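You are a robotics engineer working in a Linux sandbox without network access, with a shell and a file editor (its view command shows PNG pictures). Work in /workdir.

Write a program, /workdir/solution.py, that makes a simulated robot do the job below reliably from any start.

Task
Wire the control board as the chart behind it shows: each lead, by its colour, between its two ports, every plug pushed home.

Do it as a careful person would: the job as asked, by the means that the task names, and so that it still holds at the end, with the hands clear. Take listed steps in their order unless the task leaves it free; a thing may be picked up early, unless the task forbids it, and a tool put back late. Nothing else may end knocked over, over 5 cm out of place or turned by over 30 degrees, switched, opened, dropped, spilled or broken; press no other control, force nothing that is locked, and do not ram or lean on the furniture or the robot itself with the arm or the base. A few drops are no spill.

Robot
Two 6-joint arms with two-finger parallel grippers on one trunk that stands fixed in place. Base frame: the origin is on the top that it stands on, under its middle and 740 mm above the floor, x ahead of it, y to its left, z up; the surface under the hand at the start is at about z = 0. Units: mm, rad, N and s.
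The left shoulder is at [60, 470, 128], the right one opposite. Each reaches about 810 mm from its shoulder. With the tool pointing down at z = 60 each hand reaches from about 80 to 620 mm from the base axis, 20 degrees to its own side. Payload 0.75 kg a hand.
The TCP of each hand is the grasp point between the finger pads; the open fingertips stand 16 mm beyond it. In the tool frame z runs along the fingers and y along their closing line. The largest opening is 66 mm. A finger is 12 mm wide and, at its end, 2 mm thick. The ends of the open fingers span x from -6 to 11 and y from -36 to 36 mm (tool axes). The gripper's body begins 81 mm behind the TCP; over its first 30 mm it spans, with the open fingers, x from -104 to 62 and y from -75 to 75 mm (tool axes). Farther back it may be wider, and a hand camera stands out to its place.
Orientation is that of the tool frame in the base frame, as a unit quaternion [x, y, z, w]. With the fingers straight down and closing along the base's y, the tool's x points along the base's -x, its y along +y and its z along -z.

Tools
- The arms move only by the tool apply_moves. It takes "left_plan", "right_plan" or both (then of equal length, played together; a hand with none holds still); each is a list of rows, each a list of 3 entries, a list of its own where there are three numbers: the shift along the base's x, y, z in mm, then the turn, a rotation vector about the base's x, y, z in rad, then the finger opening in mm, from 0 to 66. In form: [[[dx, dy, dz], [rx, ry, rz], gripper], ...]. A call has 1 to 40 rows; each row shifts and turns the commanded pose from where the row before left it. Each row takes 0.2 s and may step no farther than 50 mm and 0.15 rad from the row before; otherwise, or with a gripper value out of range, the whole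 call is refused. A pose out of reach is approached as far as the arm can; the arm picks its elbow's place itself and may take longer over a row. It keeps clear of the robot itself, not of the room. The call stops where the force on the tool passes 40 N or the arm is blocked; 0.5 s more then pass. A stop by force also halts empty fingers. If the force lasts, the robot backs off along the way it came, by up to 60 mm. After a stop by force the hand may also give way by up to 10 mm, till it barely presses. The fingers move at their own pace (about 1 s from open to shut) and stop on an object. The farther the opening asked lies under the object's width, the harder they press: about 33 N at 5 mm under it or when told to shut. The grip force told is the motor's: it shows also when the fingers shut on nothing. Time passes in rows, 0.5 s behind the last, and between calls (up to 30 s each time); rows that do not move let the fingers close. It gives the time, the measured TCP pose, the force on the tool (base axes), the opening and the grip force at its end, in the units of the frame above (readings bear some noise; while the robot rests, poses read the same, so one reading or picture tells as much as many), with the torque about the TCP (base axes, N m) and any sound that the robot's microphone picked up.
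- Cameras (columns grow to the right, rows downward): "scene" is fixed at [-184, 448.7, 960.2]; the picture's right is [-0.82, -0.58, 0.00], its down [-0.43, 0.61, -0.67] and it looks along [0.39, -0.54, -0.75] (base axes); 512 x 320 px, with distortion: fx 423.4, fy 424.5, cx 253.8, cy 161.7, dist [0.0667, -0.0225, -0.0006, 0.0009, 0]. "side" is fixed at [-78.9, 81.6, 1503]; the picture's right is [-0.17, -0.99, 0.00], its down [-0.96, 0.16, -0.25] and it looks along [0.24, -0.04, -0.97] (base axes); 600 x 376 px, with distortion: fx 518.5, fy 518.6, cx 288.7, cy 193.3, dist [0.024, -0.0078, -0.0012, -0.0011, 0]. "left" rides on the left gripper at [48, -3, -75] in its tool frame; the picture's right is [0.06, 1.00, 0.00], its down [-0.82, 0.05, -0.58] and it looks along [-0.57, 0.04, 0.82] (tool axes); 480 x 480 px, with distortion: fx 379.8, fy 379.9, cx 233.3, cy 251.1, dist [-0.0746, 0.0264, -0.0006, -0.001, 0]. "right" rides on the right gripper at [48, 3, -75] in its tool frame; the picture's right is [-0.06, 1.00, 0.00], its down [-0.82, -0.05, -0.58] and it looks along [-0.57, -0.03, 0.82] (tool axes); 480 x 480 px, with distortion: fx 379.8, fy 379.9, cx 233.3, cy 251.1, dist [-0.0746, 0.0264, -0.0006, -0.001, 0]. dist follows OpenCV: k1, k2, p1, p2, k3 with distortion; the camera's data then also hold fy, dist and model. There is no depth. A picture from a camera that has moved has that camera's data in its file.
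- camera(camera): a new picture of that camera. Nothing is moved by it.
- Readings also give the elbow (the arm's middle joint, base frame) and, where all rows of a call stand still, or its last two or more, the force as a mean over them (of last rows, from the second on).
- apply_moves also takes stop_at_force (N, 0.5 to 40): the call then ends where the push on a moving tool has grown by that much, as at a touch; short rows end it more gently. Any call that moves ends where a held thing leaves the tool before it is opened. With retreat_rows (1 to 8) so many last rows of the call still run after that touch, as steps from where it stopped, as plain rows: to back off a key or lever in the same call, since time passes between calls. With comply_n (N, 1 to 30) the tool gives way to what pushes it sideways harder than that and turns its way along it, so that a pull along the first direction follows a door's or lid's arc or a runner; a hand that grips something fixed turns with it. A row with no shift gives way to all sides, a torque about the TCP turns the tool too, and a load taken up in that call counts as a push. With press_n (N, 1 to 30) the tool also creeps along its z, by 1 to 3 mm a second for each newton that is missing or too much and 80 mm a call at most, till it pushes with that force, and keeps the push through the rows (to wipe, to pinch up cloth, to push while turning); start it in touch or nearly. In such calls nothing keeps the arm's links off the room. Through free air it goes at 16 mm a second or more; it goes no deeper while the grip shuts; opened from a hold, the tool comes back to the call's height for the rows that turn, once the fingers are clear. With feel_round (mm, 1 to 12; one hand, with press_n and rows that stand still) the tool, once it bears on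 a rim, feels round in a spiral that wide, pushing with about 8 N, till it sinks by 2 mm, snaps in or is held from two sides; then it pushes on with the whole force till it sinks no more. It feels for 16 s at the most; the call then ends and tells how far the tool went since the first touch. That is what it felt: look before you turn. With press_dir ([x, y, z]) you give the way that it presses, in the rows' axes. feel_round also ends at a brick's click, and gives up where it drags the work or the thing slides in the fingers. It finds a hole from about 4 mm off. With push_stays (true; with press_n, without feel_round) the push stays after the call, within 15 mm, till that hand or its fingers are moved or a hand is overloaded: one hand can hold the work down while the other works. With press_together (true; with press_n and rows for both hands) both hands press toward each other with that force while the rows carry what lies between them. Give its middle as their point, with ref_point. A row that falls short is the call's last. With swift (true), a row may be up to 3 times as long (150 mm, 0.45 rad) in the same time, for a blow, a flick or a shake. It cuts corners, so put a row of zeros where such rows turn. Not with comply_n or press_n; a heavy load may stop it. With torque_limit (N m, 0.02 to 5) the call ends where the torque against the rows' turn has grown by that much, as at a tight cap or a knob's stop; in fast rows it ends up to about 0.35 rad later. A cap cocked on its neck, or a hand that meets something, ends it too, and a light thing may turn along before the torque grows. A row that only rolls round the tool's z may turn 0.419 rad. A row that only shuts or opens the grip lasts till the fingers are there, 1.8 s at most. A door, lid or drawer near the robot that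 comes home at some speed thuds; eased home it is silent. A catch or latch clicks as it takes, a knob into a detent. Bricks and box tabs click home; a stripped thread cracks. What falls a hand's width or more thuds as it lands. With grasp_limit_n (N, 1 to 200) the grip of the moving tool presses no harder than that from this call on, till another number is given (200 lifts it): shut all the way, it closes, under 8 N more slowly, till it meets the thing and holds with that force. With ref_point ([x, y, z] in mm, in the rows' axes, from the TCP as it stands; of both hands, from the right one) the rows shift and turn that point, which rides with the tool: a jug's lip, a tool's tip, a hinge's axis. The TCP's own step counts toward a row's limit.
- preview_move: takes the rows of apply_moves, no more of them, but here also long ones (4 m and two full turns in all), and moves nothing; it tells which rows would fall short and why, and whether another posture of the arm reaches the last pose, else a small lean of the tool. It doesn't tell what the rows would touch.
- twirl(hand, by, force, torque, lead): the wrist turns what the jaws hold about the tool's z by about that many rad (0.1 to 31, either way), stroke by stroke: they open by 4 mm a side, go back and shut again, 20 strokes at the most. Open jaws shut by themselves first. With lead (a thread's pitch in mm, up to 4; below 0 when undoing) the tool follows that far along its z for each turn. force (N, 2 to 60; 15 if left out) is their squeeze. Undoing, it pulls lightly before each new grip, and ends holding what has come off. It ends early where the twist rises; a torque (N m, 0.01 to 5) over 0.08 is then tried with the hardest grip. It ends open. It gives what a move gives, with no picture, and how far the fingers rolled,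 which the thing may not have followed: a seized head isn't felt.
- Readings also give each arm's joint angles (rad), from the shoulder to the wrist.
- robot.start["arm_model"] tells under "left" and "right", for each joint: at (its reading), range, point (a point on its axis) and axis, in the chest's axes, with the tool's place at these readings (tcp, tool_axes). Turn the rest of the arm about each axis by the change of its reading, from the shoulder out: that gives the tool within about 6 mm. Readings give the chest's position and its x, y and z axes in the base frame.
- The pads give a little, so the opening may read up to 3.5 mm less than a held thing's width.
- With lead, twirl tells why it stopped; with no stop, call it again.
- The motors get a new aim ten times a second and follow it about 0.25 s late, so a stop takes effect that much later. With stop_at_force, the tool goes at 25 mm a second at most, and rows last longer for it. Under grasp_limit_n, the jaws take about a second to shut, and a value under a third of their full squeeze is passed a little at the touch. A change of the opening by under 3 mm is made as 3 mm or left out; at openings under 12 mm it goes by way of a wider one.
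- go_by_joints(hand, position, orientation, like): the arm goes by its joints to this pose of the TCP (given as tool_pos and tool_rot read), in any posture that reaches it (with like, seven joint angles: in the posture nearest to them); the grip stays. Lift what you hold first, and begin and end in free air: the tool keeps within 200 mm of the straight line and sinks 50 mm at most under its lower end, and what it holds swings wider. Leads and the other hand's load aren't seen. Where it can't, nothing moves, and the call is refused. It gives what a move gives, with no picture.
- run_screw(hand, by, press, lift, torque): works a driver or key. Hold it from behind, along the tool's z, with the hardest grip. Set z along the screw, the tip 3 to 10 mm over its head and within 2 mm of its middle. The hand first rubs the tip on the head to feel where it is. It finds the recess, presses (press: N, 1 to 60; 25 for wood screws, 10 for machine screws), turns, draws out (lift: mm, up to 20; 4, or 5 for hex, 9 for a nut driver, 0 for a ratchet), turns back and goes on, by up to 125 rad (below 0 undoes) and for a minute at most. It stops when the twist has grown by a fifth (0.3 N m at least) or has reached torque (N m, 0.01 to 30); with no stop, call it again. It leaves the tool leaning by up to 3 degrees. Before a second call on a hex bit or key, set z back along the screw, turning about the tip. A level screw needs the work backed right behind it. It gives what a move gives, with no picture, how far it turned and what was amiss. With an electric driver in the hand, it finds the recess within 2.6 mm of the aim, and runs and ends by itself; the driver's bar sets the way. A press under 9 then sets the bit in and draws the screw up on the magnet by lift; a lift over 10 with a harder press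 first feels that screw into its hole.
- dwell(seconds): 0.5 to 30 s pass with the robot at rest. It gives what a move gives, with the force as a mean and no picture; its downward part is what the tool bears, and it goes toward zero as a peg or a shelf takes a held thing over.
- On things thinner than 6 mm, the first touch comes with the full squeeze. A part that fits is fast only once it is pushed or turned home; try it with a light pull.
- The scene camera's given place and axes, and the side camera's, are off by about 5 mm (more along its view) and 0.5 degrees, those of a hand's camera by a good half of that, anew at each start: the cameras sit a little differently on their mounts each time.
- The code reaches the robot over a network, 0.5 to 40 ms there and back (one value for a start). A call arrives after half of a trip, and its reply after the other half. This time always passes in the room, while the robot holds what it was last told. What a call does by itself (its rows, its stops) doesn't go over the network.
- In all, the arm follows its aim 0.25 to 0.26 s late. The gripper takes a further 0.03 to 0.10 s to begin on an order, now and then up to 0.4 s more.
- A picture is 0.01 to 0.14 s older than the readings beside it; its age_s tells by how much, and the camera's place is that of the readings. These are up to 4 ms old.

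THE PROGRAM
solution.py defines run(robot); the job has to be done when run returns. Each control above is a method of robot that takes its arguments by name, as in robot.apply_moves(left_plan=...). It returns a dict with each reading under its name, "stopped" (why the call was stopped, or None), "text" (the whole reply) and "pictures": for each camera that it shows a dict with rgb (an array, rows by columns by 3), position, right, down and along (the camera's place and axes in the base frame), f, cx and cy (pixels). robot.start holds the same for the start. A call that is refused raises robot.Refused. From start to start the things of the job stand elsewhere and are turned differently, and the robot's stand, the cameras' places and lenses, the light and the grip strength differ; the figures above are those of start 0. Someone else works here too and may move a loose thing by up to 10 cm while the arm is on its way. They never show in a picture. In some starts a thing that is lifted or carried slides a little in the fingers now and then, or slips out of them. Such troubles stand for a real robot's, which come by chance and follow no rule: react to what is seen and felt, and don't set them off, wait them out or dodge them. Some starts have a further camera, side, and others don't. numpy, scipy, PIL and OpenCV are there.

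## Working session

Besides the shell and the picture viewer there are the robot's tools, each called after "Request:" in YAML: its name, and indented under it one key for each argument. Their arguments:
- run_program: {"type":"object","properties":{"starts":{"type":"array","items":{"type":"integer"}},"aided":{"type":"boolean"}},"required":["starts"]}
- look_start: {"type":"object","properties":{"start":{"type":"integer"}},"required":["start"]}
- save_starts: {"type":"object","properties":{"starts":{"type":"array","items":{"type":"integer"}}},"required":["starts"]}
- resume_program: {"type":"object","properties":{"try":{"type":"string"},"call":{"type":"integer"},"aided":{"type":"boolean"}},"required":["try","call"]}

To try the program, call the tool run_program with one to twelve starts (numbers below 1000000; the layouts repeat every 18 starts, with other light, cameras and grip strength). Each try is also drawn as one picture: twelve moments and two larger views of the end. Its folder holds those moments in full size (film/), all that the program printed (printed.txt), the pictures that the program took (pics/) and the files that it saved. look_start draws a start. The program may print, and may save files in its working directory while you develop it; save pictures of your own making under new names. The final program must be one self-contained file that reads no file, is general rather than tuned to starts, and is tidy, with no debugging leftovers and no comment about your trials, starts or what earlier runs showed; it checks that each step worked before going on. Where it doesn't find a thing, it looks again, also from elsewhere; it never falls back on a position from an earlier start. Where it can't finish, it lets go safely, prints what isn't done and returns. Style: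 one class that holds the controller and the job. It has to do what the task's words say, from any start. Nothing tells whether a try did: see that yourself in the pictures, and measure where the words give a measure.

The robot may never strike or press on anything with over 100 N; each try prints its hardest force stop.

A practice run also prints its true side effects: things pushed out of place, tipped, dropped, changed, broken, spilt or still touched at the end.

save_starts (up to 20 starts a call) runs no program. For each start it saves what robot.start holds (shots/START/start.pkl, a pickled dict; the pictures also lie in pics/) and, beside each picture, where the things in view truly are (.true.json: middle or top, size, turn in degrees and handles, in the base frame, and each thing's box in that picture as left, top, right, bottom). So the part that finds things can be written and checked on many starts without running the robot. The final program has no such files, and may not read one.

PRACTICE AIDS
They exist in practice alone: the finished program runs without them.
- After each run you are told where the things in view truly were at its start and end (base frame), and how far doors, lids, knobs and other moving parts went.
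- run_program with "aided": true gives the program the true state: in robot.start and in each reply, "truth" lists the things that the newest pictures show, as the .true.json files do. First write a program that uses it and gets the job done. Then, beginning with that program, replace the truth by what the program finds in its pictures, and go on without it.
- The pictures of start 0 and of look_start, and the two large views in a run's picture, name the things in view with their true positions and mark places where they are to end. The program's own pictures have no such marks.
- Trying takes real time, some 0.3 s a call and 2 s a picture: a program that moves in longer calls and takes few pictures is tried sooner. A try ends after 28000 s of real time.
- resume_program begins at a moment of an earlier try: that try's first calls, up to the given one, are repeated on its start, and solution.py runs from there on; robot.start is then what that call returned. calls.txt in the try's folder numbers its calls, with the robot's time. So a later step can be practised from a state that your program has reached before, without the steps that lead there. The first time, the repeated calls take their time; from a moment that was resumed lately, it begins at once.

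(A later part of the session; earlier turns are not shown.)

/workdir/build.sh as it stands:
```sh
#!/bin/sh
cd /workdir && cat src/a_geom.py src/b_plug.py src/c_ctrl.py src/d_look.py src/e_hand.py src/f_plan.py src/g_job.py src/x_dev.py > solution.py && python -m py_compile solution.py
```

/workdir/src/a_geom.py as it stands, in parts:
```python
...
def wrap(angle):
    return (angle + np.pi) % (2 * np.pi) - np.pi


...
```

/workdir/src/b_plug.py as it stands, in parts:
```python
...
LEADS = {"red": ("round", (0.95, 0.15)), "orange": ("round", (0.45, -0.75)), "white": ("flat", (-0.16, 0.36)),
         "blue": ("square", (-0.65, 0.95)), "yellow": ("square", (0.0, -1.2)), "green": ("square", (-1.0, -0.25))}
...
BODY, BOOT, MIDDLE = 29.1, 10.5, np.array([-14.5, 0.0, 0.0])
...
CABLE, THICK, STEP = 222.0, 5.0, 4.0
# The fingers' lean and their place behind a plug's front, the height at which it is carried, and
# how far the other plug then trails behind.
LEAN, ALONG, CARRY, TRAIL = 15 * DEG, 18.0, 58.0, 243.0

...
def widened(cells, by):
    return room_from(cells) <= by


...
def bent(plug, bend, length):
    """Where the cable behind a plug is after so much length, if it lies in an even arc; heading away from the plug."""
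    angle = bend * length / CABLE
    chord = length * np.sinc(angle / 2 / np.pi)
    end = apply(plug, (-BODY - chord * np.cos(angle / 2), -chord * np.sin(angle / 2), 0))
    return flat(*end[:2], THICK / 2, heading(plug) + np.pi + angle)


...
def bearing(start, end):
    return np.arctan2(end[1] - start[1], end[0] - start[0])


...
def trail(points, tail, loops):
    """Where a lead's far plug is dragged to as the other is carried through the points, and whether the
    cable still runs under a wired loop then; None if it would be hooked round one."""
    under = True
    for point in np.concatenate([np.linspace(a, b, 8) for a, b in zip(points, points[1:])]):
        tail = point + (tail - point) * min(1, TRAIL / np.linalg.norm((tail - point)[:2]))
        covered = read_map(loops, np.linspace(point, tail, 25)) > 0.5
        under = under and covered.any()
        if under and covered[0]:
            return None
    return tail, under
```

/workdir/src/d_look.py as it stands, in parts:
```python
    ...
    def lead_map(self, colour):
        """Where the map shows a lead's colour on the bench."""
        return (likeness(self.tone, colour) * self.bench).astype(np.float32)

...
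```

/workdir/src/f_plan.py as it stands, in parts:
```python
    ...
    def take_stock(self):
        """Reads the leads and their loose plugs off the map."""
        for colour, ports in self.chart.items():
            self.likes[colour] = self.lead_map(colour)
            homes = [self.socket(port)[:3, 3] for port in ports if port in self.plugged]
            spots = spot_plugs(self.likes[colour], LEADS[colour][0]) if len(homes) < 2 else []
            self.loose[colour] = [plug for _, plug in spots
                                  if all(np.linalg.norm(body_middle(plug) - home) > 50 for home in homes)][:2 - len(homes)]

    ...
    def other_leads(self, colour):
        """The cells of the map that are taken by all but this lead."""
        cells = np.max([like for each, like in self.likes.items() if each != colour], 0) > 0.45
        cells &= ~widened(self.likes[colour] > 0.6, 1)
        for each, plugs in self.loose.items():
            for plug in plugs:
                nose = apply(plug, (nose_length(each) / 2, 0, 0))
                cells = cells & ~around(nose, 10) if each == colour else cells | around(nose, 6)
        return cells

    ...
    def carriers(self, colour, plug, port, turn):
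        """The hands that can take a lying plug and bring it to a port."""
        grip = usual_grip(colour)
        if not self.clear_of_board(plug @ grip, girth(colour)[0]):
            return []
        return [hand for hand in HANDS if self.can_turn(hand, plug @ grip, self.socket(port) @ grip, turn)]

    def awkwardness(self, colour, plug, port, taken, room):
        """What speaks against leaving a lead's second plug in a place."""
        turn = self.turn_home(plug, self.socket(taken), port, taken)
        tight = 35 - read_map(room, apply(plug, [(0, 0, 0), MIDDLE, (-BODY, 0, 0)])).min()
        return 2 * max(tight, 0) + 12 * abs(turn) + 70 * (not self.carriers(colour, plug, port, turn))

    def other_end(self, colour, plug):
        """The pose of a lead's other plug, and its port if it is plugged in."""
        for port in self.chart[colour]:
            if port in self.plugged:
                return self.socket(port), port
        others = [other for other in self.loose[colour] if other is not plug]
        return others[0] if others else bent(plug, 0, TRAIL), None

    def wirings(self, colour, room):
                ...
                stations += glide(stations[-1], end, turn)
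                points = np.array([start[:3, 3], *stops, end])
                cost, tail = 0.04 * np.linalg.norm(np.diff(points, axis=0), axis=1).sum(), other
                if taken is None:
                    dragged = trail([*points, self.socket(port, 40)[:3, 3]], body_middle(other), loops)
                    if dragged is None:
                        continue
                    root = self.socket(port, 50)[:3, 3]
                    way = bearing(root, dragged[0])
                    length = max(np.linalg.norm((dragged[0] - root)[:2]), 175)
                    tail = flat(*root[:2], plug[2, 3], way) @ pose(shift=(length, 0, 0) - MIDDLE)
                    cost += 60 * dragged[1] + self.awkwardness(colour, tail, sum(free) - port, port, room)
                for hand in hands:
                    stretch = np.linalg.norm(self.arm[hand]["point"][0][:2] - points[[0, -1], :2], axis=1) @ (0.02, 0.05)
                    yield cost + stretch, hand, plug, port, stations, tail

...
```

View /workdir/v/a.png

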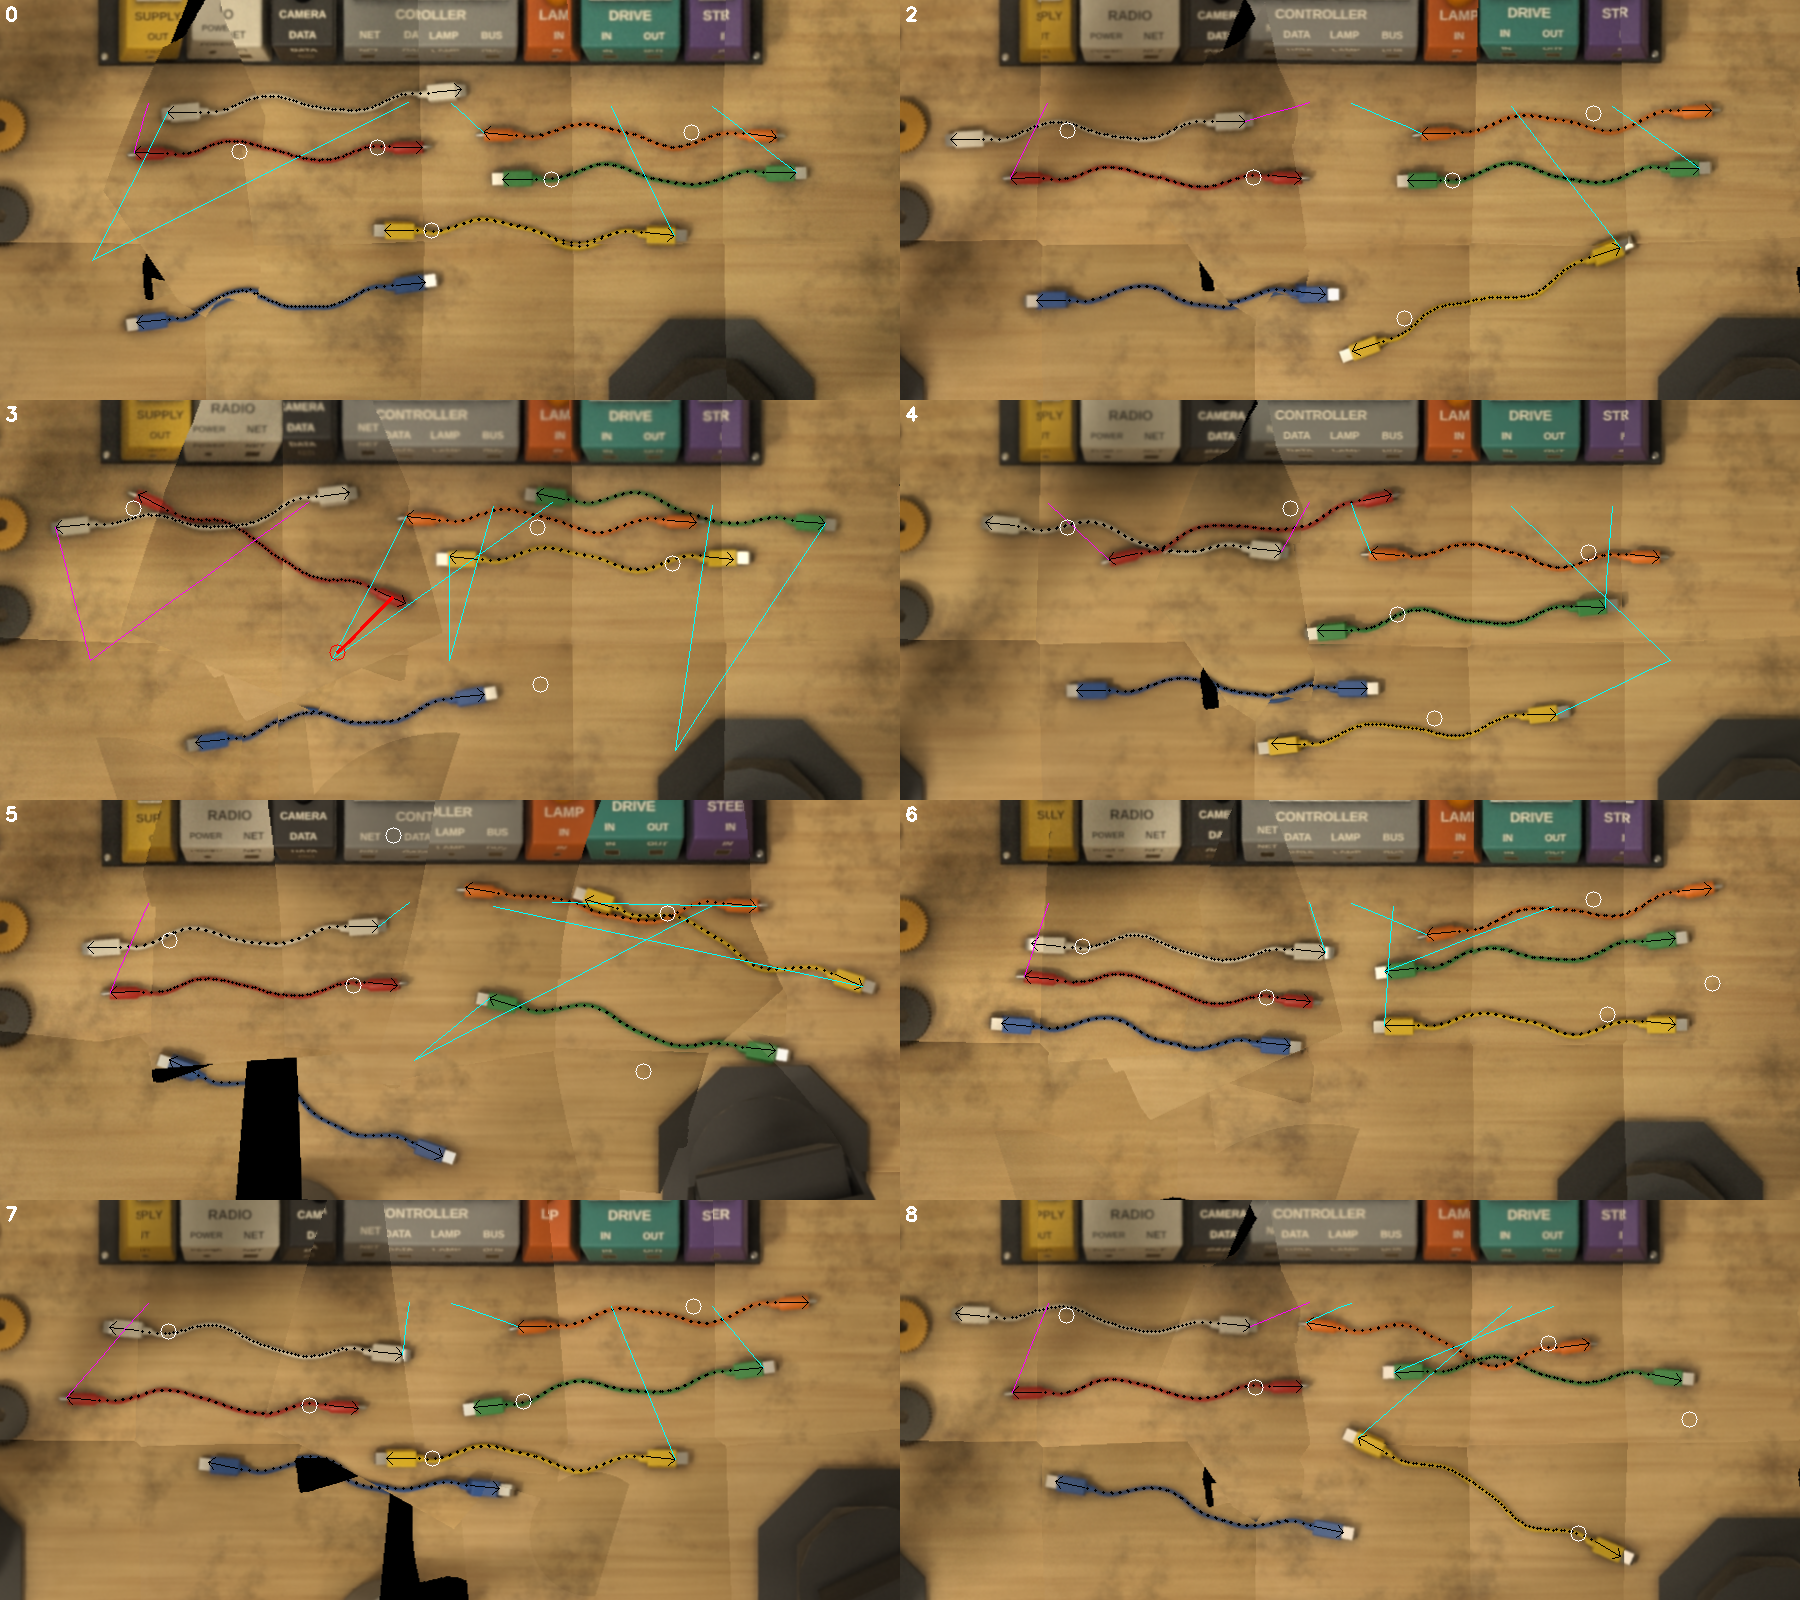

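```bash
cd /workdir && python - <<'E'
p='src/f_plan.py'; s=open(p).read()
s=s.replace('''        cells = np.max([like for each, like in self.likes.items() if each != colour], 0) > 0.45
        cells &= ~widened(self.likes[colour] > 0.6, 1)
''','''        cells = np.max([like for each, like in self.likes.items() if each != colour], 0) > 0.45
        cells &= ~widened(self.likes[colour] > 0.5, 1.5)
''')
s=s.replace('''        for colour, ports in self.chart.items():
            self.likes[colour] = self.lead_map(colour)
            homes''','''        self.likes = {colour: self.lead_map(colour) for colour in LEADS}
        self.likes["white"] *= ~widened(self.likes["blue"] > 0.5, 2.5)
        for colour, ports in self.chart.items():
            homes''')
s=s.replace("+ 70 * (not self.carriers(colour, plug, port, turn))","+ 45 * (not self.carriers(colour, plug, port, turn))")
s=s.replace('''                    cost += 60 * dragged[1] + self.awkwardness(colour, tail, sum(free) - port, port, room)
''','''                    crossed = np.sin(bearing(other[:3, 3], plug[:3, 3]) - self.state[3]) * (1 if port == free[1] else -1)
                    cost += 60 * dragged[1] + 120 * max(crossed, 0)
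                    cost += self.awkwardness(colour, tail, sum(free) - port, port, room)
''')
s=s.replace('''                    way = bearing(root, dragged[0])
''','''                    way = self.state[3] + np.pi + np.clip(wrap(bearing(root, dragged[0]) - self.state[3] - np.pi), -1.55, 1.55)
''')
open(p,'w').write(s)
E
python t_plan2.py 0 3 5 9 10 11 12 13 14 15 16 17 | cut -c1-250; python t_plan2.py 0 3 5 10 11 12 16 17 >/dev/null
```

```text
0 [('white', 43), ('orange', 75), ('red', 91), ('green', 115), ('yellow', 171), ('blue', 241)]
     ['white:r3 c107 n1', 'orange:r6 c50 n1', 'red:l0 c61 n1', 'green:r11 c49 n1', 'yellow:r9 c54 n1', 'blue:r4 c73 n1'] 9.1
3 [('white', 58), ('orange', 60), ('yellow', 98), ('green', 149), ('blue', 259), ('red', 391)]
     ['white:l3 c207 n6', 'orange:r6 c86 n1', 'yellow:r7 c62 n1', 'green:r11 c113 n1', 'blue:r4 c72 n1', 'red:SHIFT r 13.0 c13 n26 1.2s'] 7.8
5 [('orange', 47), ('white', 77), ('red', 127), ('green', 166), ('blue', 254), ('yellow', 283)]
     ['orange:r8 c111 n1', 'white:r5 c53 n1', 'red:l0 c55 n1', 'green:r10 c151 n4', 'blue:SHIFT r 5.0 c70 n45 0.5s', 'yellow:r9 c150 n1'] 7.6
9 [('white', 37), ('green', 75), ('red', 120), ('yellow', 186), ('blue', 210), ('orange', 378)]
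     ['white:SHIFT l 16.0 c12 n3 0.7s', 'green:r10 c53 n1', 'red:l0 c47 n1', 'yellow:r9 c64 n1', 'blue:l2 c90 n3', 'orange:r8 c82 n2'] 8.7
10 [('red', 61), ('orange', 106), ('green', 139), ('yellow', 223), ('white', 249), ('blue', 463)]
     ['red:l0 c69 n2', 'orange:r6 c62 n1', 'green:r11 c63 n1', 'yellow:r9 c73 n1', 'white:r5 c103 n1', 'blue:SHIFT l 16.0 c31 n27 0.7s'] 9.5
11 [('white', 51), ('orange', 68), ('red', 111), ('green', 174), ('yellow', 193), ('blue', 237)]
     ['white:l5 c64 n1', 'orange:r6 c59 n1', 'red:l0 c52 n1', 'green:r11 c84 n1', 'yellow:r9 c67 n1', 'blue:l2 c69 n1'] 11.1
12 [('orange', 58), ('white', 58), ('red', 137), ('green', 195), ('yellow', 257), ('blue', 268)]
     ['orange:r6 c56 n1', 'white:l3 c79 n1', 'red:l0 c53 n1', 'green:r11 c53 n1', 'yellow:SHIFT r 16.0 c17 n6 0.6s', 'blue:SHIFT l 16.0 c31 n15 0.6s'] 8.6
13 [('orange', 29), ('white', 86), ('green', 96), ('red', 138), ('yellow', 222), ('blue', 250)]
     ['orange:SHIFT r 13.0 c28 n22 0.6s', 'white:r5 c60 n1', 'green:r11 c49 n1', 'red:l0 c53 n1', 'yellow:r9 c65 n1', 'blue:l2 c67 n1'] 9.2
14 [('orange', 27), ('white', 71), ('green', 124), ('red', 125), ('yellow', 224), ('blue', 256)]
     ['orange:r8 c141 n1', 'white:l5 c61 n1', 'green:r11 c51 n1', 'red:l0 c64 n1', 'yellow:r9 c65 n1', 'blue:l2 c67 n1'] 10.2
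15 [('orange', 70), ('white', 86), ('green', 130), ('red', 132), ('blue', 248), ('yellow', 255)]
     ['orange:r6 c57 n1', 'white:r5 c70 n1', 'green:r11 c49 n1', 'red:l0 c60 n1', 'blue:l2 c127 n1', 'yellow:r9 c73 n1'] 8.8
16 [('white', 40), ('red', 79), ('orange', 93), ('green', 113), ('yellow', 179), ('blue', 210)]
     ['white:l3 c79 n1', 'red:l0 c89 n4', 'orange:r6 c121 n1', 'green:r10 c74 n1', 'yellow:r7 c58 n1', 'blue:l2 c117 n1'] 7.4
17 [('green', 34), ('white', 56), ('orange', 72), ('red', 118), ('blue', 255), ('yellow', 554)]
     ['green:SHIFT r 16.0 c31 n28 0.9s', 'white:l5 c60 n1', 'orange:r6 c68 n1', 'red:l0 c51 n1', 'blue:l2 c77 n1', 'yellow:r9 c73 n1'] 10.5
```

View /workdir/v/a.png

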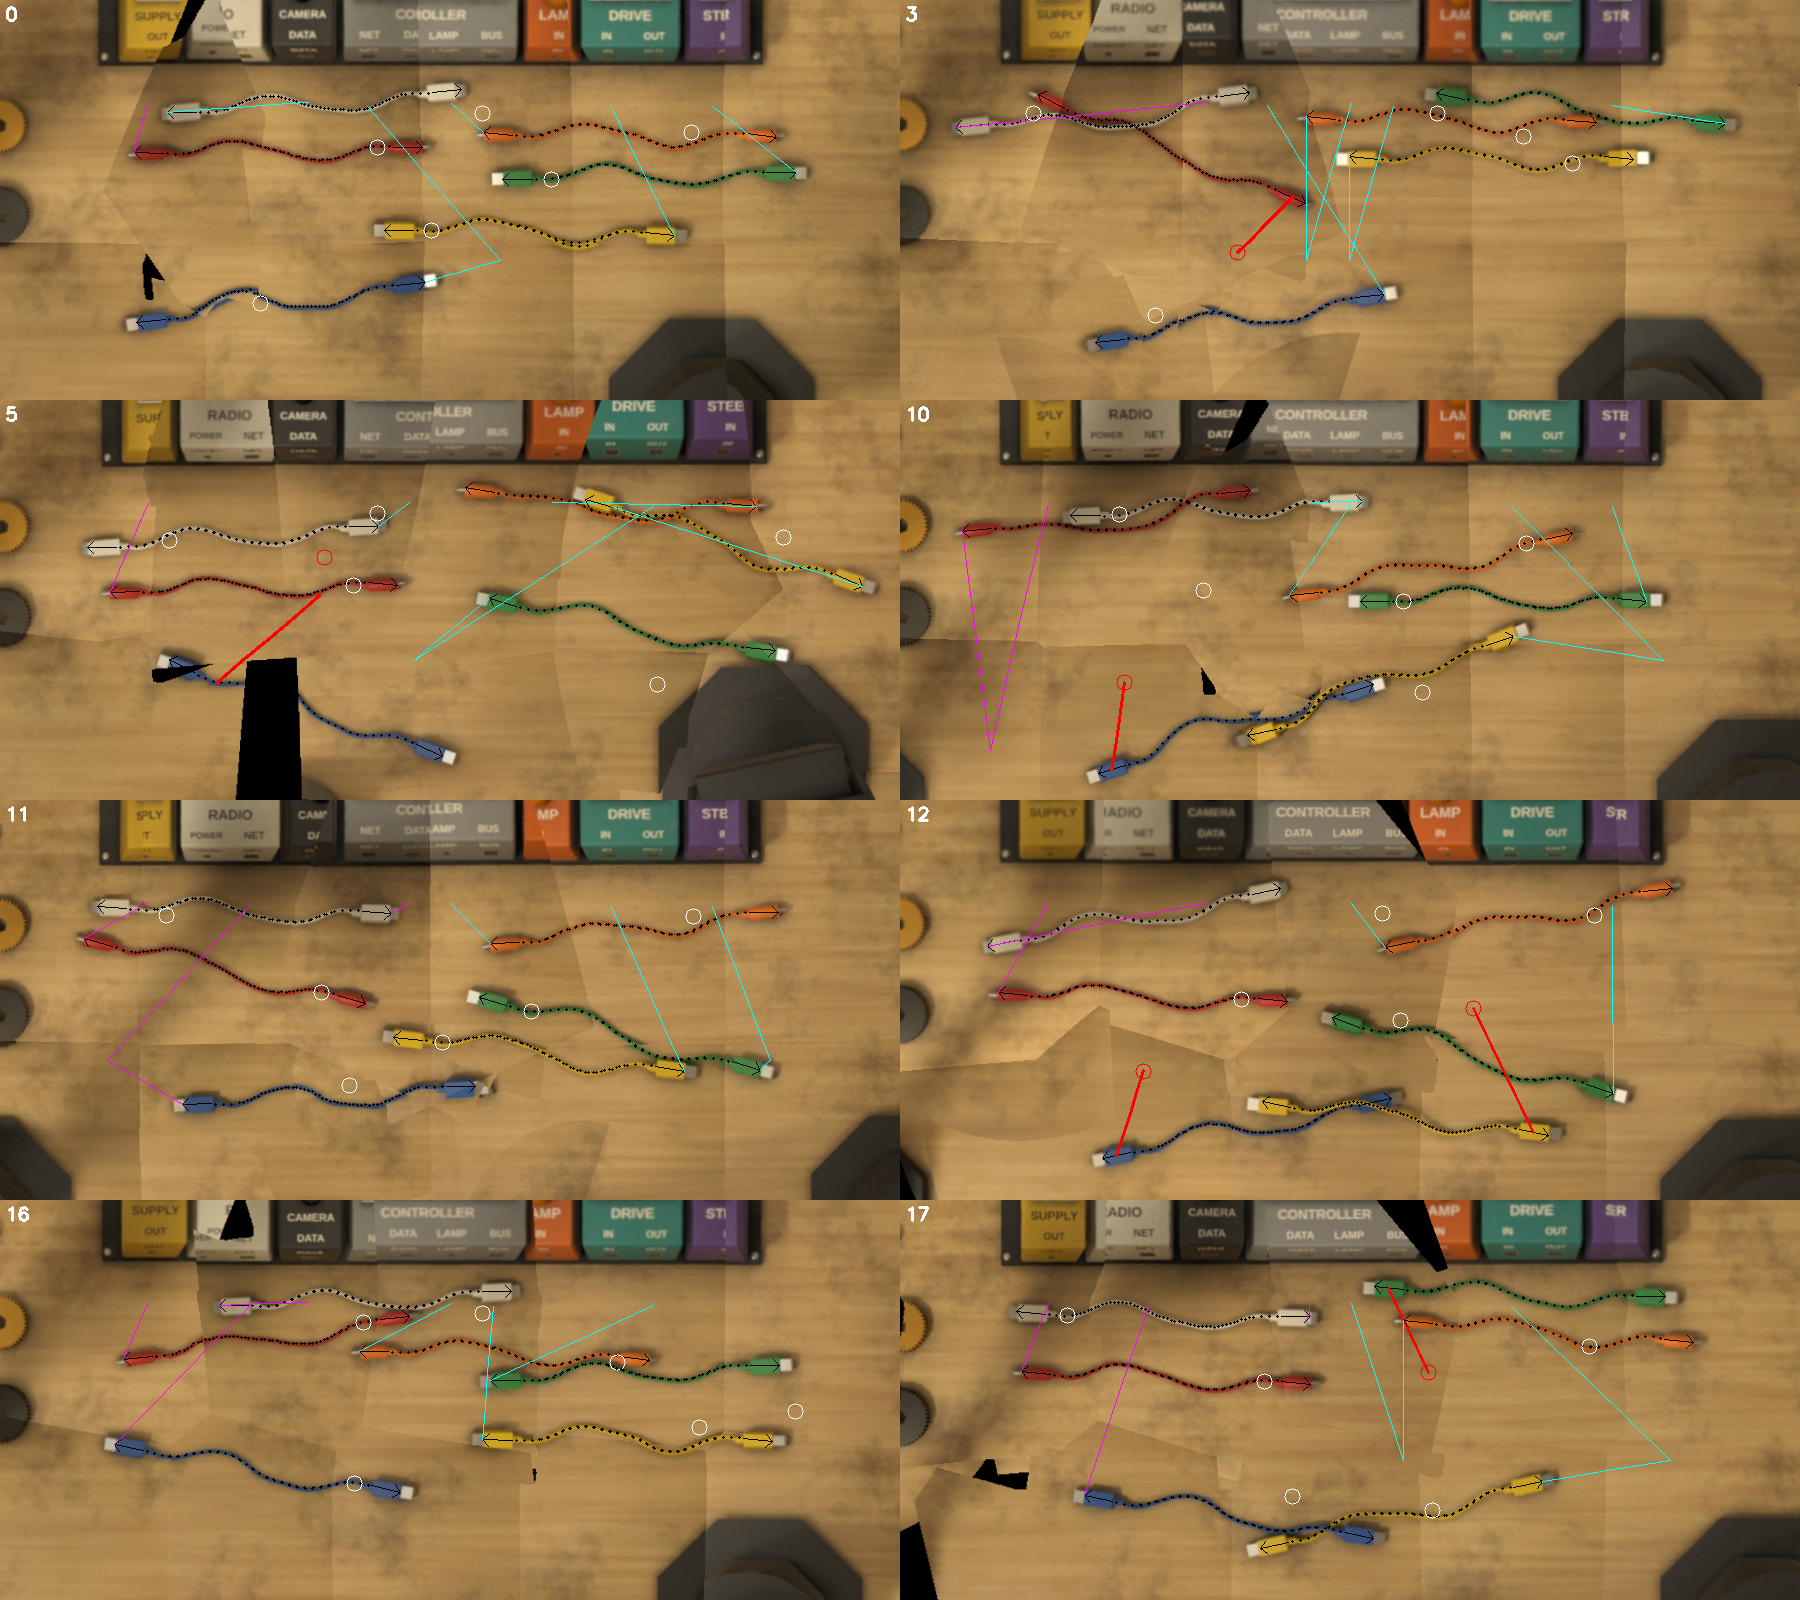

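```bash
cd /workdir && python - <<'E'
p='src/b_plug.py'; s=open(p).read()
s=s.replace('''        tail = point + (tail - point) * min(1, TRAIL / np.linalg.norm((tail - point)[:2]))
''','''        distance = np.linalg.norm((tail - point)[:2])
        tail = point + (tail - point) * np.clip(distance, *TRAIL) / distance
''').replace("58.0, 243.0","58.0, (175.0, 243.0)").replace("how far the other plug then trails behind.","the least and the most that the other plug then trails behind.")
open(p,'w').write(s)
p='src/f_plan.py'; s=open(p).read()
s=s.replace("bent(plug, 0, TRAIL)","bent(plug, 0, CABLE + BODY)").replace("[:2]), 175)","[:2]), TRAIL[0])")
open(p,'w').write(s)
E
python t_plan2.py 3 16 | cut -c1-250; ./build.sh
```

```text
3 [('white', 58), ('orange', 60), ('yellow', 98), ('green', 149), ('blue', 259), ('red', 391)]
     ['white:l3 c136 n1', 'orange:r6 c86 n2', 'yellow:r7 c62 n1', 'green:r11 c113 n1', 'blue:r4 c72 n1', 'red:SHIFT r 13.0 c13 n26 1.5s'] 8.3
16 [('white', 40), ('red', 79), ('orange', 93), ('green', 113), ('yellow', 179), ('blue', 210)]
     ['white:l3 c79 n1', 'red:l0 c89 n4', 'orange:r6 c66 n1', 'green:r10 c56 n1', 'yellow:r7 c58 n1', 'blue:l2 c117 n1'] 7.2
```

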